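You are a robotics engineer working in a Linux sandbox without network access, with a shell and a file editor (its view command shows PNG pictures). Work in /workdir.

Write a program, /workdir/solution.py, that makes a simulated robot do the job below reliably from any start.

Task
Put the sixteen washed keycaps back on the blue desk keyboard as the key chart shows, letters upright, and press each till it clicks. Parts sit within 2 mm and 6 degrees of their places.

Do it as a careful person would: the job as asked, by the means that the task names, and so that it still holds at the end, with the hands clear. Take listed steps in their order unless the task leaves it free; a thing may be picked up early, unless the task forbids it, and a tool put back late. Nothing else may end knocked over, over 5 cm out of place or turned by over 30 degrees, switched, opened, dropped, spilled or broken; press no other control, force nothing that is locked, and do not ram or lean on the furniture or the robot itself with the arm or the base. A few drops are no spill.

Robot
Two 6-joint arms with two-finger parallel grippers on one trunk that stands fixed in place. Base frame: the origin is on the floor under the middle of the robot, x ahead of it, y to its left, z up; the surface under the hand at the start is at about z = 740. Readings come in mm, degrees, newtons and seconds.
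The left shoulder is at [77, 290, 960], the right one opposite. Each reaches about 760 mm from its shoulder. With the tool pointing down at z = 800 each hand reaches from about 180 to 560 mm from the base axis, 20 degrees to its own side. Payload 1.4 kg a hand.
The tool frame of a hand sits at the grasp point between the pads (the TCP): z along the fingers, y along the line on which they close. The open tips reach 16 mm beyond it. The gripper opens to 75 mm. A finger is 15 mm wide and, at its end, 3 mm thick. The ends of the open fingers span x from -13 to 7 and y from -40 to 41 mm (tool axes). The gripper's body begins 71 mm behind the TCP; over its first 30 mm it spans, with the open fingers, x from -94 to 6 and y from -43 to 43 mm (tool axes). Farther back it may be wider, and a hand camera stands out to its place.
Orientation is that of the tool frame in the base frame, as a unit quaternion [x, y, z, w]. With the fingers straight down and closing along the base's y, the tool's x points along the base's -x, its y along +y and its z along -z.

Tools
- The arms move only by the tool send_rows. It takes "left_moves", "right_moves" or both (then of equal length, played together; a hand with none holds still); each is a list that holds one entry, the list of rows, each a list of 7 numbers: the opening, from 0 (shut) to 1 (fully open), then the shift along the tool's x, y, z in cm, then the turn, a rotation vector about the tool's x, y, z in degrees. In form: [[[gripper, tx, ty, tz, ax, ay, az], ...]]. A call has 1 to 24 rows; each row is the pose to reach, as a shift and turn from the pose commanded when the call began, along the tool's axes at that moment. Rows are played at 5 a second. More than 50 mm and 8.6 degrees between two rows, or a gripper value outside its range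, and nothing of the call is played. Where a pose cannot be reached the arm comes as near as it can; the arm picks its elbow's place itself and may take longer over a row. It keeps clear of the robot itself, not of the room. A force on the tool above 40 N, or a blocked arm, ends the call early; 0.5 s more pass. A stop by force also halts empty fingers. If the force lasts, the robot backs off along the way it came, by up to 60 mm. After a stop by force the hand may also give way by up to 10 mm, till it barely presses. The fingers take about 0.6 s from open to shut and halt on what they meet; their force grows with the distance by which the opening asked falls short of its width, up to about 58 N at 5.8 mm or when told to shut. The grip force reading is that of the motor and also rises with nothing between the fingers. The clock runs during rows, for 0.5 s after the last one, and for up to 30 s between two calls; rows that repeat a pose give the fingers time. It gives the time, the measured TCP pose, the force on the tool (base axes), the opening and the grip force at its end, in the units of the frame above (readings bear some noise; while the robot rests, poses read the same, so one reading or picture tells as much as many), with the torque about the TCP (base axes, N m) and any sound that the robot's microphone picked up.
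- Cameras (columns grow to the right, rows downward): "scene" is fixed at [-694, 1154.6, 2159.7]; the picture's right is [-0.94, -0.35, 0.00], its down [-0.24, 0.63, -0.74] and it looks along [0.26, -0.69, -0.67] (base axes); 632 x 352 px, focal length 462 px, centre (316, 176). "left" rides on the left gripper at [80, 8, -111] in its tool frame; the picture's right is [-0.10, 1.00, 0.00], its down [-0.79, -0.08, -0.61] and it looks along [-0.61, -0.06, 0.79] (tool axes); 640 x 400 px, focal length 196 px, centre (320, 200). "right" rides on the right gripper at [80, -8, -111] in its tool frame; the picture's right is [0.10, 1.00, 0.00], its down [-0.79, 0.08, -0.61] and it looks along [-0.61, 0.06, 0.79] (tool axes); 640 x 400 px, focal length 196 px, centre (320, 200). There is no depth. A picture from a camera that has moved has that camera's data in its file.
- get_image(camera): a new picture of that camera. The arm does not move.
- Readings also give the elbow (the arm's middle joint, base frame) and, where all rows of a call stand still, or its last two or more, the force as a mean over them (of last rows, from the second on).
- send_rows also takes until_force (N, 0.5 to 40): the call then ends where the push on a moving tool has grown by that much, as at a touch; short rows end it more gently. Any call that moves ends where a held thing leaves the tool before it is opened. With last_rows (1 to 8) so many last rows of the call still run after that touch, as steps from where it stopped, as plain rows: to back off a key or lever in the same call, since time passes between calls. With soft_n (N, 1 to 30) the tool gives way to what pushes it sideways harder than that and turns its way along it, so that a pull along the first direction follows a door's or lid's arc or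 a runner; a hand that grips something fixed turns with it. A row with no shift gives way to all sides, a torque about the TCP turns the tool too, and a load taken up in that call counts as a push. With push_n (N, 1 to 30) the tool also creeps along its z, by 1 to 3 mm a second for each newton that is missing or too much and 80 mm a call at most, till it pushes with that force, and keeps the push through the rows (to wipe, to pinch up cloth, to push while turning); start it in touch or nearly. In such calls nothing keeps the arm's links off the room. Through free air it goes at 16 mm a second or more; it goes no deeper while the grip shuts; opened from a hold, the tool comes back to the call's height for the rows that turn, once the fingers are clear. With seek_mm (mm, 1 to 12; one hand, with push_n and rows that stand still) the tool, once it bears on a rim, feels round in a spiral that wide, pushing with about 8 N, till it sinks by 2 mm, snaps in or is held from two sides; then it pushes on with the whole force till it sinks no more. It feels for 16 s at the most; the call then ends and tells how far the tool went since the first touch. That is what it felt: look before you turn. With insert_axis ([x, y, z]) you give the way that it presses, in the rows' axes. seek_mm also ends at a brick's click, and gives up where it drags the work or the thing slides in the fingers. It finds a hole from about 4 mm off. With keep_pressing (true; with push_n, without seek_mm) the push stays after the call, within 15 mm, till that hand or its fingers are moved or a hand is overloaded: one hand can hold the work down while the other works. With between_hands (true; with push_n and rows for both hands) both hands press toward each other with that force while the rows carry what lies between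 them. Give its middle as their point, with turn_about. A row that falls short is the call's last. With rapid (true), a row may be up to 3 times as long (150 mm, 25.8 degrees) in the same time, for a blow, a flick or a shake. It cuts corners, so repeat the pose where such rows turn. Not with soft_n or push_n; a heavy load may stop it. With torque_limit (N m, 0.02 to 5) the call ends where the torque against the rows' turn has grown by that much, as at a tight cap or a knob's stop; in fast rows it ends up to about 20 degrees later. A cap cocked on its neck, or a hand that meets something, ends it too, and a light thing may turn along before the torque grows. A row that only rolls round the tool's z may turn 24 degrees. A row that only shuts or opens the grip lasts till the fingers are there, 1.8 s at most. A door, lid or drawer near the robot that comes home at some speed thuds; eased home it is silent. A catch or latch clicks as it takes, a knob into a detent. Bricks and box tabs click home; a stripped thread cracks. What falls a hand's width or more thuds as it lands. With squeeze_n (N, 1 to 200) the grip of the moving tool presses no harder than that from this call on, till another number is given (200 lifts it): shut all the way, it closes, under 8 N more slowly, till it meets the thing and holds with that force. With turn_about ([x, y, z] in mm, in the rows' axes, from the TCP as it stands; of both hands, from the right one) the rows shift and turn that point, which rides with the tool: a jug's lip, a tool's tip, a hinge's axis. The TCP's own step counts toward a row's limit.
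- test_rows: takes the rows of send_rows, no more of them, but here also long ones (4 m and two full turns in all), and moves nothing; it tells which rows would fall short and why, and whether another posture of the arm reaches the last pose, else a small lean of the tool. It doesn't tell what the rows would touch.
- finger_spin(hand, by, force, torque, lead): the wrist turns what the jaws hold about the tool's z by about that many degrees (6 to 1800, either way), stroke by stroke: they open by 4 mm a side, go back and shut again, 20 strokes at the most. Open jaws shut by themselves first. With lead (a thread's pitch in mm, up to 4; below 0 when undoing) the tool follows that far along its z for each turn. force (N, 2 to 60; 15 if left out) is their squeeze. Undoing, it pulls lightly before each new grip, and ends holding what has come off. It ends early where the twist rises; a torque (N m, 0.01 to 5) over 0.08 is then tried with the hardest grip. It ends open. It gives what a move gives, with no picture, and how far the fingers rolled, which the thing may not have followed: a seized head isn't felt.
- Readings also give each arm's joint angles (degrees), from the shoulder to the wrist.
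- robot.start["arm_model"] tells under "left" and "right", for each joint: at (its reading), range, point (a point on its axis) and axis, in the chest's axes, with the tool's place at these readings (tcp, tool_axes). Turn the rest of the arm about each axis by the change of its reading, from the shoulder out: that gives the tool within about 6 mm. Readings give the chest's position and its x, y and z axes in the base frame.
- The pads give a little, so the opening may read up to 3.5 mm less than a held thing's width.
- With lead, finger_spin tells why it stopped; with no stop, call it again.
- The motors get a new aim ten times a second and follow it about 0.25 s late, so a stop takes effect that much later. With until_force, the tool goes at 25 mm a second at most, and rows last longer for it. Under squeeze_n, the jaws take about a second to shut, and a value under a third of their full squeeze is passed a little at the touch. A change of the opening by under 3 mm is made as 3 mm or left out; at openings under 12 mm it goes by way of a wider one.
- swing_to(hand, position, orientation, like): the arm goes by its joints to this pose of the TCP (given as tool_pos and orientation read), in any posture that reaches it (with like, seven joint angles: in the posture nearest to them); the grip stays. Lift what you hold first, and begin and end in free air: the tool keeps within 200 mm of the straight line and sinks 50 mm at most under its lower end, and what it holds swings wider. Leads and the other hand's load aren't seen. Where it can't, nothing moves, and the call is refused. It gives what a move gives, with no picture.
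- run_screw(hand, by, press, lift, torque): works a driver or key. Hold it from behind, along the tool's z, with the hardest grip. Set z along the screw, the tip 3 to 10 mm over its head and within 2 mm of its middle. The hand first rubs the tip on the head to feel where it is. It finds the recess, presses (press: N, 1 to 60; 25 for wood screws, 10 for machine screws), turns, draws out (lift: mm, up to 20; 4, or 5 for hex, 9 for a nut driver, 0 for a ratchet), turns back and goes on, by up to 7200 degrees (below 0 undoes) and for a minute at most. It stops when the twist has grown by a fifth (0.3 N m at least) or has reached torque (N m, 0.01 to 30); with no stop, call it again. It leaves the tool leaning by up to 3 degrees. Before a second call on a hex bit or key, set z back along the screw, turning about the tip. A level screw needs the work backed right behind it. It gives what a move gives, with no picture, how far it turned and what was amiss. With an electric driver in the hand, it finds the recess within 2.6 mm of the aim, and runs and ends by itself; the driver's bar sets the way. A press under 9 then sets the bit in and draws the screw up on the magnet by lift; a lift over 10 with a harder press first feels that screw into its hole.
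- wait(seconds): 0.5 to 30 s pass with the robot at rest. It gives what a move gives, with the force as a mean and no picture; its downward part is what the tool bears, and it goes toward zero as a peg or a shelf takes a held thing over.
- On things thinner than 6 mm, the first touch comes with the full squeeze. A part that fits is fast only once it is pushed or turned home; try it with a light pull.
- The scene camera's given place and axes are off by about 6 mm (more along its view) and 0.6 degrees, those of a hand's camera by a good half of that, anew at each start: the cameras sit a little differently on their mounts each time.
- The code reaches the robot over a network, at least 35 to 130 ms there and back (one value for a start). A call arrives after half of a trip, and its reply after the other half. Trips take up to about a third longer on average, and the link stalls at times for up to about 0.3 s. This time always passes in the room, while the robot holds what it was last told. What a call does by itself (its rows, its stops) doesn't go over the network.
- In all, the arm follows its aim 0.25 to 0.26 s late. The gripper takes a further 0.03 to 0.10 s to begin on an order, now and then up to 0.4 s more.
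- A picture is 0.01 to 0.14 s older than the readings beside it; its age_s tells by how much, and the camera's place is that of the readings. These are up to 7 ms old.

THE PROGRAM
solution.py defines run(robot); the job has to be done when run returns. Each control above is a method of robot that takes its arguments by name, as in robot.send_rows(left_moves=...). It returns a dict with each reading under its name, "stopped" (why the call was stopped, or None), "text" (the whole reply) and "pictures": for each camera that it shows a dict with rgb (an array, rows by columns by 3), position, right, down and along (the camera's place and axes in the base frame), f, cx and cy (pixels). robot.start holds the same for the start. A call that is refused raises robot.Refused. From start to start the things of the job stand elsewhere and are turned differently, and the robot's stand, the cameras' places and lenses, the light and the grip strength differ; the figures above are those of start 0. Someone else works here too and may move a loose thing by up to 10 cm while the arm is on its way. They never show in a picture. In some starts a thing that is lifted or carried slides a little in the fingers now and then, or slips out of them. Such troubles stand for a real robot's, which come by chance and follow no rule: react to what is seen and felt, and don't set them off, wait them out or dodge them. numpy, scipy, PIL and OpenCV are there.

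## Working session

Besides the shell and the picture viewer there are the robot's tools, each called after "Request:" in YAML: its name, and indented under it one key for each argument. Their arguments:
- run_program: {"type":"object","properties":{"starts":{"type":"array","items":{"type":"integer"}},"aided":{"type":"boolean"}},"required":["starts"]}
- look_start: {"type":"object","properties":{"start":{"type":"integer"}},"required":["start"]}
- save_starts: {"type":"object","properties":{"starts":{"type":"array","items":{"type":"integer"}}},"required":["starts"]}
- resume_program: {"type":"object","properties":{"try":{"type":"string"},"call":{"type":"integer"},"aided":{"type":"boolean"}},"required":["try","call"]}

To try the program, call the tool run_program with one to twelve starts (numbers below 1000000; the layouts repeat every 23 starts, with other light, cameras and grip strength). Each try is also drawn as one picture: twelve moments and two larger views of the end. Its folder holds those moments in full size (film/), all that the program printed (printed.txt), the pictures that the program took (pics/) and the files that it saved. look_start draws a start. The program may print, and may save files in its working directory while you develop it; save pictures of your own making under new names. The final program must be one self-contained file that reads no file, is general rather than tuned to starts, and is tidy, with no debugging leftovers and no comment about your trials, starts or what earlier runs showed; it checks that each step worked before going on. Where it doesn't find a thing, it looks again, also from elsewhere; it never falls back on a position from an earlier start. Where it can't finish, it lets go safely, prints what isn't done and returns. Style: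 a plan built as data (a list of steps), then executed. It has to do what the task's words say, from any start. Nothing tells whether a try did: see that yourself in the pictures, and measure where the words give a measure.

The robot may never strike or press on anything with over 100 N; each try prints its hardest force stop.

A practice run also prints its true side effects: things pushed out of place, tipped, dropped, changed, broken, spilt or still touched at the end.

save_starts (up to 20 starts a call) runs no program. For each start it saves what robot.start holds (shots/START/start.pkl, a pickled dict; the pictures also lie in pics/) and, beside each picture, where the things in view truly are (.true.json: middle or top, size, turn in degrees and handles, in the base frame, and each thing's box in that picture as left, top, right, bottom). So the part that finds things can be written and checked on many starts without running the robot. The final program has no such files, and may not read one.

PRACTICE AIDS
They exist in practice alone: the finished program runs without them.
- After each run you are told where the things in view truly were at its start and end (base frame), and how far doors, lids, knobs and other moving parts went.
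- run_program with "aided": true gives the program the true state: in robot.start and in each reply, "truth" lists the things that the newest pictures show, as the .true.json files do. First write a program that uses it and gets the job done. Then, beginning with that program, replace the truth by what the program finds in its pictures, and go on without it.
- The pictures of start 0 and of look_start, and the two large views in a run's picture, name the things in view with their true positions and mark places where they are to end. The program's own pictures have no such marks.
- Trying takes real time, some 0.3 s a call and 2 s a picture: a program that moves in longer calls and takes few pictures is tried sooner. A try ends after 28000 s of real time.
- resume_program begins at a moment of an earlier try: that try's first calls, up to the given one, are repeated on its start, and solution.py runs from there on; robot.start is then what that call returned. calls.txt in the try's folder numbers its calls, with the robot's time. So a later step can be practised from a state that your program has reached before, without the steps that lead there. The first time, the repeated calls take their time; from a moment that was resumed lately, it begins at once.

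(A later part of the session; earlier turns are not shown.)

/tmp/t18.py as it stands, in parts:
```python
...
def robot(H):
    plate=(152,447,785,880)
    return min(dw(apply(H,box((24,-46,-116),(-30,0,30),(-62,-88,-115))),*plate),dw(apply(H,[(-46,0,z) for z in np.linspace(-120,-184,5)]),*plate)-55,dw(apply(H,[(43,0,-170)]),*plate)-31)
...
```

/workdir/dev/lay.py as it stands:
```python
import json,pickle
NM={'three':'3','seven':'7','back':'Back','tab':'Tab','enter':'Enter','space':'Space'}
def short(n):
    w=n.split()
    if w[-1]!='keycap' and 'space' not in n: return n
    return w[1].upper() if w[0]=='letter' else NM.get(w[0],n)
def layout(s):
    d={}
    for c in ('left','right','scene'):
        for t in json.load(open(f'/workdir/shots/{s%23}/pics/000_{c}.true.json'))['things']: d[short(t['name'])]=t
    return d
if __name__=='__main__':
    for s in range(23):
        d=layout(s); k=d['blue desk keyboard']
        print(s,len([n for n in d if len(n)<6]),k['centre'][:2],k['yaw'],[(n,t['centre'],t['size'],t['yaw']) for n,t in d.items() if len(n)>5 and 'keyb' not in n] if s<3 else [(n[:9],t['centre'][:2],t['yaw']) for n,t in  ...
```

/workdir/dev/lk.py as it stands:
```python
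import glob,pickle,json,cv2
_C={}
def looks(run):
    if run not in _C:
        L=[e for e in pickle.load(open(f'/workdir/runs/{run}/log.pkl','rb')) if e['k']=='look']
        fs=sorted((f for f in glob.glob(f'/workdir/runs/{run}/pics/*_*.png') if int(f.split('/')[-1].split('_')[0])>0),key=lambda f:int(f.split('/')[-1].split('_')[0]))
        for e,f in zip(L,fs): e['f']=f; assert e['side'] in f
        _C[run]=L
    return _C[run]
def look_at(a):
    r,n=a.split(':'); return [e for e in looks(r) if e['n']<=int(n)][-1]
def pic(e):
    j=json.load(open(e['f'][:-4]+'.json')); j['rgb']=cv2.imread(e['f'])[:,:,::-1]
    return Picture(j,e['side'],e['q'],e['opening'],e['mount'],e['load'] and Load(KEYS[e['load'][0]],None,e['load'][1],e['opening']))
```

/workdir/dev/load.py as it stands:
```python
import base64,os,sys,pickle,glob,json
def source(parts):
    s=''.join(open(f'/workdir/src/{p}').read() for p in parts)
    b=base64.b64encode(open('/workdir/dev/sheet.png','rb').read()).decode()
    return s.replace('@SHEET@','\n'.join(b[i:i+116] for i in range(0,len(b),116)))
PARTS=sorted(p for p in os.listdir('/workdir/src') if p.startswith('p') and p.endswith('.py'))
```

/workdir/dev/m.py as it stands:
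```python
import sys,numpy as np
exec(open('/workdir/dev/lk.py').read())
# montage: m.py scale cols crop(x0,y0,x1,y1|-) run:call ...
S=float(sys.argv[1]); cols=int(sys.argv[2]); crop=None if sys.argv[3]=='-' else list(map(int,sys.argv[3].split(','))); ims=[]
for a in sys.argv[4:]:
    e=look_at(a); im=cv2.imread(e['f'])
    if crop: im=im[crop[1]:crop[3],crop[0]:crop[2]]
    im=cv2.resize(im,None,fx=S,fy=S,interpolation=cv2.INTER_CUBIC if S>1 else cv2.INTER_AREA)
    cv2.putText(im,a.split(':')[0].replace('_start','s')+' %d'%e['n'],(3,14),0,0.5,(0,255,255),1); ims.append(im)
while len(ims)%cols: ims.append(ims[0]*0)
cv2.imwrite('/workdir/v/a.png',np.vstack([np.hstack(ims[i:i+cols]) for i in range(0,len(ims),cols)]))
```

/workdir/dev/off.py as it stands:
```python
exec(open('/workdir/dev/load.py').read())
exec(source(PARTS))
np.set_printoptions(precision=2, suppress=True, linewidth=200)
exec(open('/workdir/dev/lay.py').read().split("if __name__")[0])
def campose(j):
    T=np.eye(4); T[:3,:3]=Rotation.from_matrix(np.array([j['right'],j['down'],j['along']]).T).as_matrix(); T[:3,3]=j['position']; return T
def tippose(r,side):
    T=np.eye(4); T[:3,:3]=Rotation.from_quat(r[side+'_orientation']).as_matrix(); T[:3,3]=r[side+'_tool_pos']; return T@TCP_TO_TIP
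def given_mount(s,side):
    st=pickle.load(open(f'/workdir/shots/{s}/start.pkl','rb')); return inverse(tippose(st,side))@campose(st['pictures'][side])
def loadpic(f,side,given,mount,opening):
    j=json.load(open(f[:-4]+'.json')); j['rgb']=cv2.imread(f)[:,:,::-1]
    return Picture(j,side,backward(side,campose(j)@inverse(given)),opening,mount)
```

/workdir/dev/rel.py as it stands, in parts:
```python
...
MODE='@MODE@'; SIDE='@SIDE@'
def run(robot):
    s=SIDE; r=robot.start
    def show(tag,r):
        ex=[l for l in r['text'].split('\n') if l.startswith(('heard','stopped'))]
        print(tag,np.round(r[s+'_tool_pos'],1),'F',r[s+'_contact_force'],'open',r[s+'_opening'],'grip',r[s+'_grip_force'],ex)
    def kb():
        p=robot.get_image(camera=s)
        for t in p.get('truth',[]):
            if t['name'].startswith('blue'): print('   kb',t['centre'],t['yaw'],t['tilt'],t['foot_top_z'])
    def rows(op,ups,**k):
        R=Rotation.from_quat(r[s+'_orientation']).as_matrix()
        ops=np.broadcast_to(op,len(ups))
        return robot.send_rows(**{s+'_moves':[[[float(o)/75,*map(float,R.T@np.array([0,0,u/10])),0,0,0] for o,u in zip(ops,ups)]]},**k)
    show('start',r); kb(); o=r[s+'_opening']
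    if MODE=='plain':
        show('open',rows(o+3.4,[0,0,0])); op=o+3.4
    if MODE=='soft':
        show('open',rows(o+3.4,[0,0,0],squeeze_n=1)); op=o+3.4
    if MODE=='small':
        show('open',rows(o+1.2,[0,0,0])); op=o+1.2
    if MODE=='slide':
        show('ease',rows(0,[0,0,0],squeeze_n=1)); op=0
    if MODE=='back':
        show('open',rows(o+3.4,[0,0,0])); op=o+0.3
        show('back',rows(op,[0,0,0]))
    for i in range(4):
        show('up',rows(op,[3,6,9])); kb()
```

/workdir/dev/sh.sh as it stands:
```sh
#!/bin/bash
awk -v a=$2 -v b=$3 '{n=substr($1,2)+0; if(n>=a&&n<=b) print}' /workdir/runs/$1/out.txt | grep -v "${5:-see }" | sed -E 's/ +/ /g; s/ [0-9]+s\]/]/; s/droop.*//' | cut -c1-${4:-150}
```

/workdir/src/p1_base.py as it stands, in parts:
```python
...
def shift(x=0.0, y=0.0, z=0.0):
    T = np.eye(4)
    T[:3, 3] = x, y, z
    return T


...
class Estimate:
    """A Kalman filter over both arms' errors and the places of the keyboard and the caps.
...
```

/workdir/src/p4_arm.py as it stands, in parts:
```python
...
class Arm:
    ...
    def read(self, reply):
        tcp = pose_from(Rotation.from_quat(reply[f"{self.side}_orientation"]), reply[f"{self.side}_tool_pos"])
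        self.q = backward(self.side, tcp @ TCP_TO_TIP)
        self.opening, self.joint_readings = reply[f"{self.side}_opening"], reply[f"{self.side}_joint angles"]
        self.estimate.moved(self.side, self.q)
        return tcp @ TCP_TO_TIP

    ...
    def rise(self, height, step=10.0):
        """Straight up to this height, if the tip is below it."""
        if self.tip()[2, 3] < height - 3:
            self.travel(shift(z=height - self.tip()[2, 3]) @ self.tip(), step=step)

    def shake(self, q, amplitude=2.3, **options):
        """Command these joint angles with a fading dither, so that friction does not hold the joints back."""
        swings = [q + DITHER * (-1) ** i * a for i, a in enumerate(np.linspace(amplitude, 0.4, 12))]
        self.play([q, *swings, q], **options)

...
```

Request:
resume_program:
  try: "023_start8"
  call: 563
  aided: true

```text
start 8: the program ran to its end; ended at 1336 s after 10 calls; force stops 0; side effects: none; picture: runs/027_start8/film.png
truly, at the start (base frame, mm): blue desk keyboard middle [480.0, 46.0, 753.0], turned -91.0 degrees; three keycap middle [577.0, 75.0, 745.0], turned -160.0 degrees; seven keycap middle [477.0, 278.0, 745.0], turned -124.0 degrees; back keycap middle [293.0, -148.0, 745.0], turned -97.0 degrees; tab keycap middle [623.0, -58.0, 745.0], turned 148.0 degrees; letter w keycap middle [357.0, 37.0, 745.0], turned 22.0 degrees; letter r keycap middle [520.0, 352.0, 745.0], turned -149.0 degrees; letter y keycap middle [657.0, 56.0, 745.0], turned 123.0 degrees; letter p keycap middle [520.0, -198.0, 745.0], turned -116.0 degrees; letter d keycap middle [629.0, 4.0, 745.0], turned -34.0 degrees; letter g keycap middle [317.0, -50.0, 745.0], turned -147.0 degrees; letter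 k keycap middle [460.0, -320.0, 745.0], turned 102.0 degrees; enter keycap middle [656.0, 193.0, 745.0], turned -17.0 degrees; letter c keycap middle [693.0, 113.0, 745.0], turned -122.0 degrees; letter b keycap middle [318.0, -98.0, 745.0], turned -103.0 degrees; letter m keycap middle [297.0, 225.0, 745.0], turned 59.0 degrees
truly, at the end (base frame, mm): blue desk keyboard middle [455.0, 61.0, 753.0], turned -93.0 degrees; three keycap middle [577.0, 75.0, 745.0], turned -160.0 degrees; seven keycap middle [493.0, 59.0, 761.0], turned -94.0 degrees; back keycap middle [487.0, -65.0, 761.0], turned -93.0 degrees; tab keycap middle [481.0, 188.0, 761.0], turned -92.0 degrees; letter w keycap middle [479.0, 145.0, 761.0], turned -93.0 degrees; letter r keycap middle [477.0, 107.0, 761.0], turned -93.0 degrees; letter y keycap middle [657.0, 56.0, 745.0], turned 123.0 degrees; letter p keycap middle [471.0, -7.0, 761.0], turned -93.0 degrees; letter d keycap middle [629.0, 4.0, 745.0], turned -34.0 degrees; letter g keycap middle [456.0, 84.0, 761.0], turned -93.0 degrees; letter k keycap middle [453.0, 27.0, 761.0], turned -94.0 degrees; enter keycap middle [656.0, 193.0, 745.0], turned -17.0 degrees; letter c keycap middle [693.0, 113.0, 745.0], turned -122.0 degrees; letter b keycap middle [437.0, 76.0, 761.0], turned -93.0 degrees; letter m keycap middle [435.0, 38.0, 761.0], turned -93.0 degrees
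start [487.3 188.8 776. ] F [-0.4, 0.5, 0.4] open 15.2 grip 13.9 []
   kb [458.0, 60.0, 753.0] -94.0 0 [740.0, 766.0]
ease [487.5 189.1 776.1] F [0.5, 0.1, 1.2] open 15.5 grip 6.2 []
up [486.4 188.6 776.8] F [3.6, -2.4, -3.8] open 15.5 grip 5.8 []
   kb [458.0, 60.0, 753.0] -94.0 0 [740.0, 766.0]
up [484.5 188.7 777.1] F [-5.5, 3.8, -4.3] open 15.5 grip 5.8 []
   kb [457.0, 60.0, 753.0] -94.0 0 [740.0, 766.0]
up [481.8 189.9 780.9] F [4.0, -0.6, -5.1] open 15.5 grip 5.8 []
   kb [455.0, 60.0, 755.0] -93.0 1 [740.0, 770.0]
up [484.8 188.8 804.3] F [-2.0, 1.1, -1.4] open 0.0 grip 0.4 ['stopped in row 3 (left hand): the held thing left the tool; the commanded pose is now the measured one']
   kb [455.0, 61.0, 753.0] -93.0 0 [740.0, 766.0]
```

```bash
cd /workdir && sed "s/@MODE@/back/; s/@SIDE@/left/" dev/rel.py > solution.py
```

```text
(no output)
```

Request:
resume_program:
  try: "023_start8"
  call: 563
  aided: true

```text
start 8: the program ran to its end; ended at 1334 s after 11 calls; force stops 0; side effects: keys tab is still touched; picture: runs/028_start8/film.png
truly, at the start (base frame, mm): blue desk keyboard middle [480.0, 46.0, 753.0], turned -91.0 degrees; three keycap middle [577.0, 75.0, 745.0], turned -160.0 degrees; seven keycap middle [477.0, 278.0, 745.0], turned -124.0 degrees; back keycap middle [293.0, -148.0, 745.0], turned -97.0 degrees; tab keycap middle [623.0, -58.0, 745.0], turned 148.0 degrees; letter w keycap middle [357.0, 37.0, 745.0], turned 22.0 degrees; letter r keycap middle [520.0, 352.0, 745.0], turned -149.0 degrees; letter y keycap middle [657.0, 56.0, 745.0], turned 123.0 degrees; letter p keycap middle [520.0, -198.0, 745.0], turned -116.0 degrees; letter d keycap middle [629.0, 4.0, 745.0], turned -34.0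 degrees; letter g keycap middle [317.0, -50.0, 745.0], turned -147.0 degrees; letter k keycap middle [460.0, -320.0, 745.0], turned 102.0 degrees; enter keycap middle [656.0, 193.0, 745.0], turned -17.0 degrees; letter c keycap middle [693.0, 113.0, 745.0], turned -122.0 degrees; letter b keycap middle [318.0, -98.0, 745.0], turned -103.0 degrees; letter m keycap middle [297.0, 225.0, 745.0], turned 59.0 degrees
truly, at the end (base frame, mm): blue desk keyboard middle [456.0, 60.0, 757.0], turned -93.0 degrees; three keycap middle [577.0, 75.0, 745.0], turned -160.0 degrees; seven keycap middle [494.0, 57.0, 764.0], turned -94.0 degrees; back keycap middle [487.0, -66.0, 761.0], turned -94.0 degrees; tab keycap middle [483.0, 187.0, 768.0], turned -93.0 degrees; letter w keycap middle [480.0, 144.0, 767.0], turned -93.0 degrees; letter r keycap middle [478.0, 106.0, 766.0], turned -93.0 degrees; letter y keycap middle [657.0, 56.0, 745.0], turned 123.0 degrees; letter p keycap middle [471.0, -8.0, 763.0], turned -94.0 degrees; letter d keycap middle [629.0, 4.0, 745.0], turned -34.0 degrees; letter g keycap middle [458.0, 83.0, 765.0], turned -94.0 degrees; letter k keycap middle [454.0, 26.0, 764.0], turned -94.0 degrees; enter keycap middle [656.0, 193.0, 745.0], turned -17.0 degrees; letter c keycap middle [693.0, 113.0, 745.0], turned -122.0 degrees; letter b keycap middle [438.0, 75.0, 765.0], turned -94.0 degrees; letter m keycap middle [436.0, 37.0, 764.0], turned -93.0 degrees
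start [487.3 188.8 776. ] F [-0.4, 0.5, 0.4] open 15.2 grip 13.9 []
   kb [458.0, 60.0, 753.0] -94.0 0 [740.0, 766.0]
open [487.5 188.7 776. ] F [3.7, -1.4, 1.5] open 15.8 grip 0.1 []
back [487.2 189.1 775.9] F [-1.0, 0.3, 1.4] open 14.5 grip 53.4 []
up [486.7 189.6 776.6] F [1.0, -0.8, -2.8] open 14.5 grip 53.5 []
   kb [458.0, 60.0, 753.0] -94.0 0 [740.0, 766.0]
up [486.5 189.5 776.9] F [-1.8, 1.8, -4.6] open 14.5 grip 53.6 []
   kb [458.0, 60.0, 753.0] -94.0 0 [740.0, 766.0]
up [485.  190.  778.1] F [-0.7, -0.3, -7.5] open 14.5 grip 52.9 []
   kb [457.0, 60.0, 753.0] -94.0 0 [740.0, 767.0]
up [484.1 189.9 785. ] F [-2.7, 1.4, -7.6] open 14.5 grip 53.1 []
   kb [456.0, 60.0, 757.0] -93.0 2 [740.0, 774.0]
```

```bash
cd /workdir && python3 - <<'E'
s=open('dev/rel.py').read()
s=s.replace("    for i in range(4):","""    if MODE=='scan':
        for a in (18.6,25,21,18,22,17,21,16.5,20,16.2,19.5,15.9,19,15.5,19,14.5,19,0,17.0,0,17.5):
            show('ask %.1f'%a,rows(a,[0,0,0],squeeze_n=14))
        rows(0,[0,0,0],squeeze_n=1); rows(0,[10,20,30,40,50]); rows(0,[10,20,30])
        print('air')
        for a in (15,18.6,15.5,19,17,21,16.5,18.2,16.2,15,16,30,29,28,27,25):
            show('ask %.1f'%a,rows(a,[0,0,0],squeeze_n=14))
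        return
    for i in range(4):""")
open('dev/rel.py','w').write(s)
E
sed "s/@MODE@/scan/; s/@SIDE@/left/" dev/rel.py > solution.py
```

```text
(no output)
```

Request:
resume_program:
  try: "023_start8"
  call: 563

```text
start 8: the program ran to its end; ended at 1402 s after 41 calls; force stops 0; side effects: none; picture: runs/029_start8/film.png
truly, at the start (base frame, mm): blue desk keyboard middle [480.0, 46.0, 753.0], turned -91.0 degrees; three keycap middle [577.0, 75.0, 745.0], turned -160.0 degrees; seven keycap middle [477.0, 278.0, 745.0], turned -124.0 degrees; back keycap middle [293.0, -148.0, 745.0], turned -97.0 degrees; tab keycap middle [623.0, -58.0, 745.0], turned 148.0 degrees; letter w keycap middle [357.0, 37.0, 745.0], turned 22.0 degrees; letter r keycap middle [520.0, 352.0, 745.0], turned -149.0 degrees; letter y keycap middle [657.0, 56.0, 745.0], turned 123.0 degrees; letter p keycap middle [520.0, -198.0, 745.0], turned -116.0 degrees; letter d keycap middle [629.0, 4.0, 745.0], turned -34.0 degrees; letter g keycap middle [317.0, -50.0, 745.0], turned -147.0 degrees; letter k keycap middle [460.0, -320.0, 745.0], turned 102.0 degrees; enter keycap middle [656.0, 193.0, 745.0], turned -17.0 degrees; letter c keycap middle [693.0, 113.0, 745.0], turned -122.0 degrees; letter b keycap middle [318.0, -98.0, 745.0], turned -103.0 degrees; letter m keycap middle [297.0, 225.0, 745.0], turned 59.0 degrees
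truly, at the end (base frame, mm): blue desk keyboard middle [454.0, 61.0, 753.0], turned -93.0 degrees; three keycap middle [577.0, 75.0, 745.0], turned -160.0 degrees; seven keycap middle [492.0, 59.0, 761.0], turned -94.0 degrees; back keycap middle [487.0, -65.0, 761.0], turned -93.0 degrees; tab keycap middle [480.0, 188.0, 761.0], turned -92.0 degrees; letter w keycap middle [477.0, 145.0, 761.0], turned -92.0 degrees; letter r keycap middle [476.0, 107.0, 761.0], turned -92.0 degrees; letter y keycap middle [657.0, 56.0, 745.0], turned 123.0 degrees; letter p keycap middle [470.0, -7.0, 761.0], turned -93.0 degrees; letter d keycap middle [629.0, 4.0, 745.0], turned -34.0 degrees; letter g keycap middle [456.0, 84.0, 761.0], turned -93.0 degrees; letter k keycap middle [453.0, 27.0, 761.0], turned -93.0 degrees; enter keycap middle [656.0, 193.0, 745.0], turned -17.0 degrees; letter c keycap middle [693.0, 113.0, 745.0], turned -122.0 degrees; letter b keycap middle [436.0, 76.0, 761.0], turned -93.0 degrees; letter m keycap middle [434.0, 38.0, 761.0], turned -93.0 degrees
5, 1.0, 0.7] open 16.0 grip 0.0 []
ask 21.0 [487.2 189.  776.1] F [-0.2, -0.5, -0.1] open 16.0 grip 0.0 []
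ask 18.0 [487.2 189.  776.1] F [-2.0, 1.4, 0.0] open 15.8 grip 0.1 []
ask 22.0 [487.2 189.1 776.1] F [0.3, 0.1, -0.3] open 16.0 grip 0.0 []
ask 17.0 [487.2 189.1 776.1] F [0.3, 0.9, 0.0] open 16.0 grip 0.0 []
ask 21.0 [487.2 189.1 776.1] F [-0.7, 0.3, 1.1] open 16.0 grip 0.0 []
ask 16.5 [487.2 189.1 776.1] F [-0.4, 0.3, -0.3] open 16.0 grip 0.1 []
ask 20.0 [487.3 189.1 776.2] F [0.8, 0.6, 0.1] open 16.0 grip 0.0 []
ask 16.2 [487.3 189.1 776.2] F [-0.4, -0.5, -0.3] open 16.0 grip 0.2 []
ask 19.5 [487.3 189.1 776.2] F [-0.4, 0.1, 0.6] open 16.0 grip 0.1 []
ask 15.9 [487.3 189.1 776.2] F [-0.3, 0.5, -0.1] open 16.0 grip 0.2 []
ask 19.0 [487.3 189.1 776.2] F [-0.4, 0.5, -0.3] open 15.8 grip 0.0 []
ask 15.5 [487.2 189.1 776.1] F [0.5, 0.5, 0.5] open 14.5 grip 52.8 []
ask 19.0 [487.1 189.  776.1] F [-2.2, 1.2, -0.1] open 15.8 grip 0.0 []
ask 14.5 [487.3 189.1 776. ] F [0.0, -0.3, 0.9] open 15.5 grip 6.4 []
ask 19.0 [487.2 189.2 776. ] F [-0.2, 0.6, -0.3] open 15.8 grip 0.1 []
ask 0.0 [487.1 189.  776. ] F [-2.5, 0.0, -0.4] open 15.2 grip 14.2 []
ask 17.0 [487.1 189.  775.9] F [-1.7, 1.2, -0.2] open 15.2 grip 14.6 []
ask 0.0 [487.1 189.  775.9] F [-1.5, 1.2, 0.1] open 15.2 grip 14.2 []
ask 17.5 [487.2 189.1 776. ] F [0.3, -0.2, -0.6] open 15.8 grip 0.1 []
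air
ask 15.0 [484.6 187.9 848.6] F [2.3, -0.5, 0.9] open 15.0 grip 0.0 []
ask 18.6 [484.6 188.3 848.6] F [1.7, -0.7, 0.2] open 19.0 grip 0.1 []
ask 15.5 [484.6 188.3 848.5] F [0.6, 0.1, 0.2] open 16.0 grip 0.1 []
ask 19.0 [484.6 188.3 848.5] F [1.3, -1.3, 0.5] open 19.0 grip 0.2 []
ask 17.0 [484.5 188.3 848.5] F [0.6, -0.1, 0.4] open 16.0 grip 0.1 []
ask 21.0 [484.6 188.3 848.5] F [0.3, -0.4, 0.1] open 21.0 grip 0.0 []
ask 16.5 [484.5 188.3 848.5] F [1.2, -0.8, -0.2] open 18.0 grip 0.1 []
ask 18.2 [484.5 188.3 848.4] F [0.7, 0.1, 0.0] open 18.0 grip 0.1 []
ask 16.2 [484.4 188.3 848.5] F [1.0, -0.3, -0.2] open 15.0 grip 0.1 []
ask 15.0 [484.4 188.3 848.5] F [0.4, -0.4, -0.1] open 15.0 grip 0.1 []
ask 16.0 [484.4 188.3 848.5] F [0.0, -0.2, 0.1] open 15.0 grip 0.0 []
ask 30.0 [484.4 188.3 848.5] F [0.1, -0.3, 0.1] open 30.0 grip 0.0 []
ask 29.0 [484.4 188.3 848.5] F [0.4, -0.2, 0.2] open 30.0 grip 0.0 []
ask 28.0 [484.4 188.3 848.5] F [0.1, -0.8, -0.2] open 27.0 grip 0.0 []
ask 27.0 [484.4 188.3 848.5] F [0.5, 0.1, 0.3] open 27.0 grip 0.0 []
ask 25.0 [484.4 188.3 848.5] F [1.3, 0.2, 0.3] open 24.0 grip 0.1 []
```

```bash
cd /workdir && python3 - <<'E'
s=open('dev/rel.py').read()
s=s.replace("    for i in range(4):","""    if MODE=='back2':
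        show('open',rows(o+5,[0,0,0],squeeze_n=1)); op=o+1
        show('back',rows(op,[0,0,0],squeeze_n=1))
    for i in range(4):""")
open('dev/rel.py','w').write(s)
E
sed "s/@MODE@/back2/; s/@SIDE@/left/" dev/rel.py > solution.py
```

```text
(no output)
```

Request:
resume_program:
  try: "023_start8"
  call: 563
  aided: true

```text
start 8: the program ran to its end; ended at 1338 s after 11 calls; force stops 0; side effects: keys board is still touched; keys tab is still touched; picture: runs/030_start8/film.png
truly, at the start (base frame, mm): blue desk keyboard middle [480.0, 46.0, 753.0], turned -91.0 degrees; three keycap middle [577.0, 75.0, 745.0], turned -160.0 degrees; seven keycap middle [477.0, 278.0, 745.0], turned -124.0 degrees; back keycap middle [293.0, -148.0, 745.0], turned -97.0 degrees; tab keycap middle [623.0, -58.0, 745.0], turned 148.0 degrees; letter w keycap middle [357.0, 37.0, 745.0], turned 22.0 degrees; letter r keycap middle [520.0, 352.0, 745.0], turned -149.0 degrees; letter y keycap middle [657.0, 56.0, 745.0], turned 123.0 degrees; letter p keycap middle [520.0, -198.0, 745.0], turned -116.0 degrees; letter d keycap middle [629.0, 4.0, 745.0], turned -34.0 degrees; letter g keycap middle [317.0, -50.0, 745.0], turned -147.0 degrees; letter k keycap middle [460.0, -320.0, 745.0], turned 102.0 degrees; enter keycap middle [656.0, 193.0, 745.0], turned -17.0 degrees; letter c keycap middle [693.0, 113.0, 745.0], turned -122.0 degrees; letter b keycap middle [318.0, -98.0, 745.0], turned -103.0 degrees; letter m keycap middle [297.0, 225.0, 745.0], turned 59.0 degrees
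truly, at the end (base frame, mm): blue desk keyboard middle [455.0, 60.0, 757.0], turned -93.0 degrees; three keycap middle [577.0, 75.0, 745.0], turned -160.0 degrees; seven keycap middle [493.0, 58.0, 765.0], turned -94.0 degrees; back keycap middle [487.0, -65.0, 761.0], turned -93.0 degrees; tab keycap middle [480.0, 188.0, 769.0], turned -92.0 degrees; letter w keycap middle [478.0, 145.0, 767.0], turned -93.0 degrees; letter r keycap middle [476.0, 107.0, 766.0], turned -92.0 degrees; letter y keycap middle [657.0, 56.0, 745.0], turned 123.0 degrees; letter p keycap middle [470.0, -7.0, 763.0], turned -93.0 degrees; letter d keycap middle [629.0, 4.0, 745.0], turned -34.0 degrees; letter g keycap middle [456.0, 84.0, 766.0], turned -93.0 degrees; letter k keycap middle [453.0, 27.0, 764.0], turned -93.0 degrees; enter keycap middle [656.0, 193.0, 745.0], turned -17.0 degrees; letter c keycap middle [693.0, 113.0, 745.0], turned -122.0 degrees; letter b keycap middle [436.0, 75.0, 765.0], turned -93.0 degrees; letter m keycap middle [435.0, 37.0, 764.0], turned -93.0 degrees
start [487.3 188.8 776. ] F [-0.4, 0.5, 0.4] open 15.2 grip 13.9 []
   kb [458.0, 60.0, 753.0] -94.0 0 [740.0, 766.0]
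open [487.5 188.7 776. ] F [3.5, -1.3, 1.4] open 16.0 grip 0.1 []
back [487.5 188.7 776. ] F [3.0, -1.8, 1.3] open 16.0 grip 0.0 []
up [486.8 189.7 776.5] F [2.1, -2.3, -3.0] open 16.0 grip 0.1 []
   kb [458.0, 60.0, 753.0] -94.0 0 [740.0, 766.0]
up [486.4 189.3 776.9] F [1.4, 0.4, -5.4] open 16.0 grip 0.0 []
   kb [458.0, 60.0, 753.0] -94.0 0 [740.0, 766.0]
up [483.8 190.2 779. ] F [-1.6, 1.7, -6.6] open 16.0 grip 0.1 []
   kb [456.0, 60.0, 754.0] -93.0 0 [740.0, 768.0]
up [481.  190.1 785.6] F [-3.2, 2.8, -6.4] open 16.0 grip 0.1 []
   kb [455.0, 60.0, 757.0] -93.0 2 [740.0, 775.0]
```

```bash
cd /workdir && python3 - <<'E'
s=open('dev/rel.py').read()
s=s.replace("    for i in range(4):","""    if MODE=='soft2':
        show('open',rows(o+3.4,[0,0,0],squeeze_n=1)); op=0
        show('back',rows(op,[0,0,0],squeeze_n=1))
        show('back',rows(op,[0,0,0],squeeze_n=1))
    if MODE=='pre':
        show('open',rows(o+3.4,[0,0,0],squeeze_n=1)); op=0
        show('pre',rows(o+3.4,[4,8,12]))
        show('back',rows(op,[2,4,6],squeeze_n=1))
    for i in range(4):""")
open('dev/rel.py','w').write(s)
E
sed "s/@MODE@/soft2/; s/@SIDE@/left/" dev/rel.py > solution.py
```

```text
(no output)
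```

Request:
resume_program:
  try: "023_start8"
  call: 563
  aided: true

```text
start 8: the program ran to its end; ended at 1342 s after 12 calls; force stops 0; side effects: none; picture: runs/031_start8/film.png
truly, at the start (base frame, mm): blue desk keyboard middle [480.0, 46.0, 753.0], turned -91.0 degrees; three keycap middle [577.0, 75.0, 745.0], turned -160.0 degrees; seven keycap middle [477.0, 278.0, 745.0], turned -124.0 degrees; back keycap middle [293.0, -148.0, 745.0], turned -97.0 degrees; tab keycap middle [623.0, -58.0, 745.0], turned 148.0 degrees; letter w keycap middle [357.0, 37.0, 745.0], turned 22.0 degrees; letter r keycap middle [520.0, 352.0, 745.0], turned -149.0 degrees; letter y keycap middle [657.0, 56.0, 745.0], turned 123.0 degrees; letter p keycap middle [520.0, -198.0, 745.0], turned -116.0 degrees; letter d keycap middle [629.0, 4.0, 745.0], turned -34.0 degrees; letter g keycap middle [317.0, -50.0, 745.0], turned -147.0 degrees; letter k keycap middle [460.0, -320.0, 745.0], turned 102.0 degrees; enter keycap middle [656.0, 193.0, 745.0], turned -17.0 degrees; letter c keycap middle [693.0, 113.0, 745.0], turned -122.0 degrees; letter b keycap middle [318.0, -98.0, 745.0], turned -103.0 degrees; letter m keycap middle [297.0, 225.0, 745.0], turned 59.0 degrees
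truly, at the end (base frame, mm): blue desk keyboard middle [455.0, 60.0, 758.0], turned -93.0 degrees; three keycap middle [577.0, 75.0, 745.0], turned -160.0 degrees; seven keycap middle [493.0, 58.0, 765.0], turned -94.0 degrees; back keycap middle [487.0, -66.0, 761.0], turned -93.0 degrees; tab keycap middle [480.0, 187.0, 769.0], turned -92.0 degrees; letter w keycap middle [478.0, 144.0, 768.0], turned -92.0 degrees; letter r keycap middle [476.0, 106.0, 767.0], turned -92.0 degrees; letter y keycap middle [657.0, 56.0, 745.0], turned 123.0 degrees; letter p keycap middle [470.0, -8.0, 763.0], turned -93.0 degrees; letter d keycap middle [629.0, 4.0, 745.0], turned -34.0 degrees; letter g keycap middle [456.0, 84.0, 766.0], turned -93.0 degrees; letter k keycap middle [453.0, 26.0, 764.0], turned -93.0 degrees; enter keycap middle [656.0, 193.0, 745.0], turned -17.0 degrees; letter c keycap middle [693.0, 113.0, 745.0], turned -122.0 degrees; letter b keycap middle [436.0, 75.0, 766.0], turned -93.0 degrees; letter m keycap middle [434.0, 37.0, 764.0], turned -93.0 degrees
start [487.3 188.8 776. ] F [-0.4, 0.5, 0.4] open 15.2 grip 13.9 []
   kb [458.0, 60.0, 753.0] -94.0 0 [740.0, 766.0]
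open [487.5 188.7 776. ] F [3.7, -1.4, 1.5] open 15.8 grip 0.1 []
back [487.2 188.3 776.4] F [6.4, -2.6, 0.6] open 15.5 grip 5.8 []
back [487.  188.4 776.2] F [-0.9, 0.4, 0.9] open 15.5 grip 6.3 []
up [486.6 189.7 776.7] F [1.5, -0.2, -2.1] open 15.5 grip 6.4 []
   kb [458.0, 60.0, 753.0] -94.0 0 [740.0, 766.0]
up [486.5 190.1 776.9] F [-2.4, 0.4, -4.9] open 15.5 grip 5.7 []
   kb [458.0, 60.0, 753.0] -94.0 0 [740.0, 766.0]
up [481.3 190.  780.5] F [-4.0, 2.2, -5.3] open 15.5 grip 6.1 []
   kb [455.0, 60.0, 755.0] -93.0 1 [740.0, 769.0]
up [480.5 189.6 786. ] F [-1.9, 1.0, -6.4] open 15.5 grip 5.8 []
   kb [455.0, 60.0, 758.0] -93.0 2 [740.0, 776.0]
```

```bash
cd /workdir && sed "s/@MODE@/pre/; s/@SIDE@/left/" dev/rel.py > solution.py
```

```text
(no output)
```

Request:
resume_program:
  try: "023_start8"
  call: 563
  aided: true

```text
start 8: the program ran to its end; ended at 1338 s after 12 calls; force stops 0; side effects: none; picture: runs/032_start8/film.png
truly, at the start (base frame, mm): blue desk keyboard middle [480.0, 46.0, 753.0], turned -91.0 degrees; three keycap middle [577.0, 75.0, 745.0], turned -160.0 degrees; seven keycap middle [477.0, 278.0, 745.0], turned -124.0 degrees; back keycap middle [293.0, -148.0, 745.0], turned -97.0 degrees; tab keycap middle [623.0, -58.0, 745.0], turned 148.0 degrees; letter w keycap middle [357.0, 37.0, 745.0], turned 22.0 degrees; letter r keycap middle [520.0, 352.0, 745.0], turned -149.0 degrees; letter y keycap middle [657.0, 56.0, 745.0], turned 123.0 degrees; letter p keycap middle [520.0, -198.0, 745.0], turned -116.0 degrees; letter d keycap middle [629.0, 4.0, 745.0], turned -34.0 degrees; letter g keycap middle [317.0, -50.0, 745.0], turned -147.0 degrees; letter k keycap middle [460.0, -320.0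, 745.0], turned 102.0 degrees; enter keycap middle [656.0, 193.0, 745.0], turned -17.0 degrees; letter c keycap middle [693.0, 113.0, 745.0], turned -122.0 degrees; letter b keycap middle [318.0, -98.0, 745.0], turned -103.0 degrees; letter m keycap middle [297.0, 225.0, 745.0], turned 59.0 degrees
truly, at the end (base frame, mm): blue desk keyboard middle [454.0, 61.0, 753.0], turned -93.0 degrees; three keycap middle [577.0, 75.0, 745.0], turned -160.0 degrees; seven keycap middle [492.0, 59.0, 761.0], turned -94.0 degrees; back keycap middle [487.0, -65.0, 761.0], turned -93.0 degrees; tab keycap middle [479.0, 188.0, 761.0], turned -92.0 degrees; letter w keycap middle [477.0, 146.0, 761.0], turned -92.0 degrees; letter r keycap middle [476.0, 108.0, 761.0], turned -92.0 degrees; letter y keycap middle [657.0, 56.0, 745.0], turned 123.0 degrees; letter p keycap middle [470.0, -7.0, 761.0], turned -93.0 degrees; letter d keycap middle [629.0, 4.0, 745.0], turned -34.0 degrees; letter g keycap middle [456.0, 85.0, 761.0], turned -93.0 degrees; letter k keycap middle [453.0, 28.0, 761.0], turned -93.0 degrees; enter keycap middle [656.0, 193.0, 745.0], turned -17.0 degrees; letter c keycap middle [693.0, 113.0, 745.0], turned -122.0 degrees; letter b keycap middle [436.0, 76.0, 761.0], turned -93.0 degrees; letter m keycap middle [434.0, 38.0, 761.0], turned -93.0 degrees
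start [487.3 188.8 776. ] F [-0.4, 0.5, 0.4] open 15.2 grip 13.9 []
   kb [458.0, 60.0, 753.0] -94.0 0 [740.0, 766.0]
open [487.5 188.7 776. ] F [3.7, -1.4, 1.5] open 15.8 grip 0.1 []
pre [486.2 188.5 777. ] F [1.4, -1.1, -4.4] open 15.8 grip 0.0 []
back [484.6 188.7 778.7] F [5.4, -2.9, -2.6] open 15.5 grip 6.3 []
up [482.  189.6 779.7] F [-3.1, 1.8, -6.0] open 15.5 grip 5.8 []
   kb [455.0, 60.0, 754.0] -93.0 0 [740.0, 769.0]
up [481.  189.2 788.1] F [5.8, -2.3, -8.4] open 15.5 grip 6.0 []
   kb [455.0, 60.0, 758.0] -93.0 2 [740.0, 777.0]
up [483.8 189.4 811. ] F [1.6, -0.5, -1.7] open 0.0 grip 0.6 ['stopped in row 3 (left hand): the held thing left the tool; the commanded pose is now the measured one']
   kb [454.0, 61.0, 753.0] -93.0 0 [740.0, 766.0]
up [481.  191.5 811.8] F [-3.1, 1.9, -2.3] open 0.0 grip 0.6 []
   kb [454.0, 61.0, 753.0] -93.0 0 [740.0, 766.0]
```

```bash
cd /workdir && cat > dev/rel2.py <<'E'
def run(robot):
    side='left'; r=robot.start
    g=robot.get_image(camera=side)
    class R:
        Refused=robot.Refused; start=dict(r,pictures=g['pictures'])
        def __getattr__(s,k): return getattr(robot,k)
    arm=Arm(R(),side,Estimate()); arm.command=shift(z=1.5)@arm.command
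    def kb(tag):
        p=robot.get_image(camera=side)
        for t in p.get('truth',[]):
            if t['name'].startswith('blue'): print(tag,arm.tip()[:3,3].round(1),arm.opening,'kb',t['centre'],t['yaw'],t['foot_top_z'])
    kb('start'); o=arm.opening; T=arm.tip()
    for i in range(4):
        arm.asked_opening=o+3.4
        arm.shake(arm.aim(shift(z=8)@T),1.2,squeeze_n=1); kb('open')
        if arm.opening>o+2: break
        arm.asked_opening=0
        try: arm.shake(arm.aim(shift(z=8)@T),1.2,squeeze_n=1)
        except Trouble as e: print(e)
        kb('shut')
    arm.rise(790); kb('up')
E
python3 - <<'E'
exec(open('/workdir/dev/load.py').read())
open('/workdir/solution.py','w').write(source(PARTS)+open('/workdir/dev/rel2.py').read())
E
```

```text
(no output)
```

Request:
resume_program:
  try: "023_start8"
  call: 563
  aided: true

```text
start 8: the program ran to its end; ended at 1363 s after 20 calls; force stops 0; side effects: keys board is still touched; keys tab is still touched; picture: runs/033_start8/film.png
truly, at the start (base frame, mm): blue desk keyboard middle [480.0, 46.0, 753.0], turned -91.0 degrees; three keycap middle [577.0, 75.0, 745.0], turned -160.0 degrees; seven keycap middle [477.0, 278.0, 745.0], turned -124.0 degrees; back keycap middle [293.0, -148.0, 745.0], turned -97.0 degrees; tab keycap middle [623.0, -58.0, 745.0], turned 148.0 degrees; letter w keycap middle [357.0, 37.0, 745.0], turned 22.0 degrees; letter r keycap middle [520.0, 352.0, 745.0], turned -149.0 degrees; letter y keycap middle [657.0, 56.0, 745.0], turned 123.0 degrees; letter p keycap middle [520.0, -198.0, 745.0], turned -116.0 degrees; letter d keycap middle [629.0, 4.0, 745.0], turned -34.0 degrees; letter g keycap middle [317.0, -50.0, 745.0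], turned -147.0 degrees; letter k keycap middle [460.0, -320.0, 745.0], turned 102.0 degrees; enter keycap middle [656.0, 193.0, 745.0], turned -17.0 degrees; letter c keycap middle [693.0, 113.0, 745.0], turned -122.0 degrees; letter b keycap middle [318.0, -98.0, 745.0], turned -103.0 degrees; letter m keycap middle [297.0, 225.0, 745.0], turned 59.0 degrees
truly, at the end (base frame, mm): blue desk keyboard middle [455.0, 60.0, 755.0], turned -93.0 degrees; three keycap middle [577.0, 75.0, 745.0], turned -160.0 degrees; seven keycap middle [493.0, 58.0, 763.0], turned -94.0 degrees; back keycap middle [487.0, -65.0, 761.0], turned -93.0 degrees; tab keycap middle [481.0, 188.0, 765.0], turned -92.0 degrees; letter w keycap middle [479.0, 145.0, 764.0], turned -93.0 degrees; letter r keycap middle [477.0, 107.0, 763.0], turned -93.0 degrees; letter y keycap middle [657.0, 56.0, 745.0], turned 123.0 degrees; letter p keycap middle [471.0, -7.0, 762.0], turned -93.0 degrees; letter d keycap middle [629.0, 4.0, 745.0], turned -34.0 degrees; letter g keycap middle [456.0, 84.0, 763.0], turned -93.0 degrees; letter k keycap middle [453.0, 27.0, 762.0], turned -94.0 degrees; enter keycap middle [656.0, 193.0, 745.0], turned -17.0 degrees; letter c keycap middle [693.0, 113.0, 745.0], turned -122.0 degrees; letter b keycap middle [437.0, 76.0, 763.0], turned -93.0 degrees; letter m keycap middle [435.0, 38.0, 762.0], turned -93.0 degrees
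start [487.3 194.1 760.8] 15.2 kb [458.0, 60.0, 753.0] -94.0 [740.0, 766.0]
open [486.3 194.3 761.3] 15.8 kb [458.0, 60.0, 753.0] -94.0 [740.0, 766.0]
shut [486.5 193.3 761.5] 15.5 kb [458.0, 60.0, 753.0] -94.0 [740.0, 766.0]
open [486.7 194.3 761.5] 15.8 kb [458.0, 60.0, 753.0] -94.0 [740.0, 766.0]
shut [486.6 193.5 761.5] 15.5 kb [458.0, 60.0, 753.0] -94.0 [740.0, 766.0]
open [486.1 194.  761.3] 15.8 kb [458.0, 60.0, 753.0] -94.0 [740.0, 766.0]
shut [486.3 193.7 761.7] 15.5 kb [458.0, 60.0, 753.0] -94.0 [740.0, 766.0]
open [486.  194.  761.4] 15.8 kb [458.0, 60.0, 753.0] -94.0 [740.0, 766.0]
shut [486.6 193.5 761.7] 15.5 kb [458.0, 60.0, 753.0] -94.0 [740.0, 766.0]
up [481.2 194.9 766.6] 15.5 kb [455.0, 60.0, 755.0] -93.0 [740.0, 771.0]
```

```bash
cd /workdir && cat > /tmp/a3.py <<'E'
import re,glob,collections,numpy as np
for pat in ('01[5-9]','02[0-2]','023'):
  D=[];slips=0;G=[]
  for f in sorted(glob.glob('/workdir/runs/%s_start*/out.txt'%pat)):
    g=None
    for l in open(f):
        m=re.search(r'grip ([\d.]+) \[',l)
        if m: g=float(m.group(1)); D.append(0); G.append(g)
        m=re.search(r'load \[.*\] ([\d.]+)',l)
        if m and g: D[-1]=min(D[-1],round(float(m.group(1))-g,1))
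        if 'X ' in l and 'slipped' in l: slips+=1
  print(pat,len(D),'slips',slips,sorted(collections.Counter(D).items()))
E
python3 /tmp/a3.py; for s in 12:283 12:507 21:432 3:298 8:325 9:270; do echo "-- $s"; dev/sh.sh 023_start${s%:*} $((${s#*:}-24)) ${s#*:} 120 | grep -E "grip|push|load|pick|X " | head -12; done
```

```text
01[5-9] 168 slips 51 [(-1.1, 1), (-0.3, 3), (-0.2, 3), (0, 161)]
02[0-2] 0 slips 0 []
023 163 slips 3 [(-0.5, 1), (-0.3, 6), (-0.2, 7), (-0.1, 1), (0, 148)]
-- 12:283
[261] load [0. 0.04] 15.1
[263] push 6 off [-0.93 -0.24 0.81] F [-4.4, -3.0, 5.5] open 15.1 False
[264] push 12 off [-0.75 -1.3 -1.16] F [-1.5, -1.2, 10.2] open 15.1 False
[265] push 17 off [-1.78 -0.47 -2.47] F [-2.1, -2.5, 17.4] open 15.1 False
[266] push 22 off [-1.77 -1.92 -3.66] F [-4.2, -3.1, 20.7] open 15.1 False
[267] push 27 off [-3.07 -3.48 -6.65] F [-1.5, -0.2, 25.6] open 15.1 False
[273] load [-0. -0.23] 15.1
[275] load [-0. -0.02] 15.1
[277] push 6 off [-0.38 -0.4 1.1 ] F [2.3, 2.3, 6.9] open 15.1 False
[278] push 12 off [-0.69 -0.75 -0.35] F [-1.3, -0.7, 10.8] open 15.1 False
[279] push 17 off [-0.73 -0.83 -1.96] F [2.4, 2.8, 16.6] open 14.8 False
[280] push 22 off [-1.49 -1.62 -3.5 ] F [-3.1, -2.0, 20.1] open 14.8 False
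-- 12:507
[483] load [0. 0.34] 15.6
[487] load [-0. -0.03] 15.6
[490] push 6 off [-0.43 -0.43 1.94] F [0.6, 0.6, 8.0] open 15.6 False
[491] push 12 off [-1.41 -0.35 0.55] F [-1.0, -1.2, 12.0] open 15.6 False
[492] push 17 off [-1.53 -0.9 -0.82] F [0.5, 0.9, 16.1] open 15.6 False
[493] push 22 off [-1.11 -1.93 -1.98] F [-0.4, 0.7, 21.0] open 15.6 False
[494] push 27 off [-3.32 -3.03 -4.16] F [-2.3, -1.3, 25.5] open 15.6 False
[499] load [-0. -0.15] 15.6
[501] push 6 off [-0.23 0.11 2.3 ] F [-0.2, -0.5, 7.6] open 15.6 False
[502] push 12 off [-0.7 -0.63 1.16] F [-0.1, -0.4, 11.2] open 15.6 False
[503] push 17 off [-0.38 -1.4 -0.25] F [0.2, 0.0, 17.2] open 15.6 False
[504] push 22 off [-1.01 -1.77 -1.47] F [-2.2, -0.9, 20.7] open 15.6 False
-- 21:432
[408] grip 15.0 [ 0.01 -0.48 -1.1 -0.06 -0.08 0. ]
[411] load [-0. 1.25] 15.0
[413] load [ 0. -0.04] 15.0
[416] push 6 off [ 0.34 -0.96 1.38] F [0.6, 1.5, 6.2] open 15.0 False
[417] push 12 off [ 0.63 -1.95 0.35] F [-1.6, -0.3, 10.6] open 15.0 False
[418] push 17 off [ 0.21 -2.34 -0.49] F [-0.8, 1.5, 16.2] open 15.0 False
[419] push 22 off [ 0.07 -2.92 -1.25] F [-1.9, -0.4, 20.1] open 14.7 False
[420] push 27 off [-1.41 -4.87 -3.27] F [0.3, 1.6, 25.3] open 14.7 False
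[424] load [ 0. -0.61] 14.7
[426] push 6 off [ 0.03 -1.76 1.22] F [2.0, 2.7, 6.4] open 14.7 False
[427] push 12 off [-0.11 -2.15 -0.13] F [-1.4, -0.3, 12.4] open 14.7 False
[428] push 17 off [-0.31 -2.5 -0.74] F [-2.4, 0.1, 15.3] open 14.7 False
-- 3:298
[277] load [-0. 0.63] 14.8
[280] load [ 0. -0.01] 14.8
[282] push 6 off [0.34 0.38 0.61] F [-0.7, 0.6, 5.5] open 14.8 False
[283] push 12 off [ 0.01 0.9 -0.53] F [0.3, -0.6, 11.0] open 14.8 False
[284] push 17 off [-0.38 1.94 -1.45] F [-3.8, 1.7, 15.3] open 14.8 False
[285] push 22 off [-0.6 1.67 -2.43] F [0.4, -0.5, 20.2] open 14.8 False
[286] push 27 off [-2.72 3.64 -4.34] F [-0.5, -2.3, 24.2] open 14.8 False
[290] load [ 0. -0.08] 14.8
[292] push 6 off [-0.51 0.58 0.48] F [-1.2, 0.8, 5.9] open 14.4 False
[293] push 12 off [-0.53 1.18 -0.48] F [-3.1, 1.5, 11.3] open 14.4 False
[294] push 17 off [-0.94 1.57 -1.24] F [-0.5, 0.1, 16.0] open 14.4 False
[295] push 22 off [-1.03 2.08 -2.23] F [-2.2, 0.9, 20.0] open 14.4 False
-- 8:325
[303] load [ 0. -0.01] 15.2
[306] push 6 off [ 0.28 -0.35 3.02] F [0.6, -0.9, 7.9] open 15.2 False
[307] push 12 off [-0.05 0.7 1.85] F [-3.9, 2.4, 12.6] open 15.2 False
[308] push 17 off [-0.26 1.06 1.13] F [2.1, -2.5, 17.7] open 15.2 False
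[309] push 22 off [-0.47 1.51 0.21] F [-1.8, 0.7, 21.3] open 15.2 False
[310] push 27 off [-2.25 2.84 -1.86] F [1.8, -2.1, 26.3] open 15.2 False
[316] load [ 0. -0.12] 15.2
[319] push 6 off [-0.97 0.73 2.32] F [0.6, -0.3, 5.5] open 15.2 False
[320] push 12 off [-1.66 1.07 1.43] F [-0.7, 0.0, 11.8] open 15.2 False
[321] push 17 off [-1.98 1.6 0.53] F [-1.7, -0.3, 16.7] open 15.2 False
[322] push 22 off [-2.22 1.72 -0.25] F [-1.5, 0.0, 20.7] open 15.2 False
[323] push 27 off [-4.33 2.79 -2.34] F [-0.6, -0.6, 25.0] open 15.2 False
-- 9:270
[246] load [-0. 0.74] 14.9
[248] load [ 0. -0.02] 14.9
[250] load [-0. 0.01] 14.9
[254] push 6 off [-0.89 0.1 -0.2 ] F [0.8, 0.0, 5.2] open 14.9 False
[255] push 12 off [-1.41 0.39 -1.29] F [2.2, -2.1, 10.4] open 14.9 False
[256] push 17 off [-2.48 0.12 -2.78] F [1.0, -1.6, 15.9] open 14.9 False
[257] push 22 off [-3.61 0.69 -4.59] F [1.5, -1.9, 20.7] open 14.9 False
[258] push 27 off [-6.03 1.59 -6.53] F [0.4, -2.9, 24.4] open 14.9 False
[262] load [ 0. -0.12] 14.9
[264] push 6 off [-0.92 0.02 -0.13] F [-1.5, 0.9, 5.7] open 14.8 False
[265] push 12 off [-1.1 0.16 -1.18] F [2.0, -1.1, 12.6] open 14.8 False
[266] push 17 off [-1.96 0.53 -2.89] F [0.6, -0.8, 16.5] open 14.8 False
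```

```bash
cd /workdir && cat > /tmp/a4.py <<'E'
exec(open('/workdir/dev/off.py').read()); exec(open('/workdir/dev/lk.py').read())
import re,collections
R=collections.defaultdict(list)
for r in sys.argv[1:]:
    cur=None
    def flush():
        global cur
        if cur: R[cur['g']].append('%s:%s%s'%(cur['key'],'%d'%cur['F'] if cur['ok'] else 'NO',' z%.1f h%.1f'%(cur['z'],cur['h']) if not cur['ok'] or cur['F']>17 else ''))
        cur=None
    for l in open(f'/workdir/runs/{r}/out.txt'):
        m=re.match(r'\[(\d+) .*push (\d+) off \[(.*?)\].*open ([\d.]+) (\w+)',l)
        if not m: continue
        n,F=int(m[1]),int(m[2])
        if F==6:
            flush(); e=look_at(f'{r}:{n}')
            if not e['load']: continue
            name,h=e['load']; row=abs(h[1,0])>.7
            cur=dict(key=name,g=('row' if row else 'col',round(-math.degrees(math.asin(h[0,2]))/4)*4),z=float(m[3].split()[2]),h=((2*KEYS[name].half if row else 18)-float(m[4]))*11/5)
        if cur: cur['F']=F; cur['ok']=m[5]=='True'
    flush()
for g in sorted(R): print(g,len(R[g]),' '.join(R[g]))
E
python3 /tmp/a4.py $(ls runs | grep ^023)
```

```text
('col', -28) 2 W:12 3:17
('col', -20) 4 Tab:12 R:12 R:27 z0.5 h5.3 D:17
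('col', -12) 16 Back:12 P:12 Y:6 G:6 M:12 Enter:22 z-0.5 h5.3 B:12 P:12 Tab:6 G:12 C:6 Back:12 G:12 7:6 Tab:12 Enter:17
('col', 12) 47 Enter:12 W:12 R:12 Y:27 z-0.8 h5.3 G:12 K:12 B:17 Y:12 D:6 G:12 K:17 Space:17 Tab:12 C:6 Space:17 Back:12 W:6 G:6 B:NO z0.4 h5.1 B:NO z0.7 h5.1 B:12 M:12 Y:12 Space:17 Enter:12 Y:6 D:6 G:6 B:12 3:12 Back:12 W:6 Space:17 Back:6 Enter:6 K:6 M:12 Space:17 W:6 B:12 M:6 Back:12 P:12 D:12 B:12 M:6 Tab:6
('col', 20) 5 Tab:22 z-0.5 h5.3 B:6 D:6 K:12 Space:17
('col', 28) 3 Space:17 K:12 C:6
('col', 32) 2 M:12 W:6
('row', -28) 2 3:NO z1.9 h5.3 3:NO z0.9 h5.7
('row', -12) 5 Enter:12 P:22 z0.1 h5.1 C:6 P:27 z-0.5 h4.6 7:6
('row', 12) 35 W:NO z0.8 h6.4 W:NO z1.1 h6.4 D:6 G:NO z1.9 h5.3 G:NO z2.3 h5.3 B:NO z3.7 h5.3 B:NO z3.5 h5.3 3:6 7:6 Back:12 7:27 z0.3 h5.3 R:17 R:17 B:NO z1.4 h6.6 B:NO z1.2 h7.3 7:6 P:17 D:NO z0.6 h7.0 D:NO z0.5 h7.9 B:NO z1.4 h6.4 B:NO z1.0 h6.4 7:12 Y:12 B:17 R:12 G:NO z3.0 h6.2 G:NO z2.3 h6.2 D:NO z-0.2 h6.8 D:NO z-0.1 h7.0 G:27 z0.1 h6.4 K:22 z0.8 h5.5 7:12 Enter:NO z0.0 h6.8 R:27 z0.1 h5.9 C:17
('row', 20) 9 C:12 Back:12 P:12 D:6 C:27 z0.8 h5.9 P:12 W:6 Y:12 3:22 z-0.7 h5.1
('row', 28) 8 Tab:6 3:12 W:12 M:12 3:6 Enter:12 3:12 K:12
('row', 32) 1 M:6
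('row', 40) 1 R:12
```

```bash
cd /workdir && cat > /tmp/a5.py <<'E'
import re,glob,collections,numpy as np
R=collections.defaultdict(list)
for f in sorted(glob.glob('/workdir/runs/023_start*/out.txt')):
    for l in open(f):
        m=re.search(r' pick \S+ \w+ p(-?\d+) s(-?\d+) w(\d+)',l)
        if m: p=int(m[1]); first=True
        m=re.search(r'feel h ([\d.]+) est (-?[\d.]+)',l)
        if m and first: R[p].append(float(m[1])-float(m[2])); first=False
for p in sorted(R): print(p,len(R[p]),np.round(np.median(R[p]),2),np.round(np.std(R[p]),2))
E
python3 /tmp/a5.py; python3 dev/m.py 3 3 250,130,390,270 023_start12:487 023_start12:499 023_start8:303 023_start3:280 023_start21:413 023_start21:424
```

```text
-27 6 -0.49 0.43
-20 5 -0.29 0.38
-12 25 0.29 0.58
12 85 0.84 0.55
20 15 1.05 0.6
27 18 0.91 0.53
33 5 0.79 0.42
38 4 0.74 0.18
43 2 0.24 0.38
```

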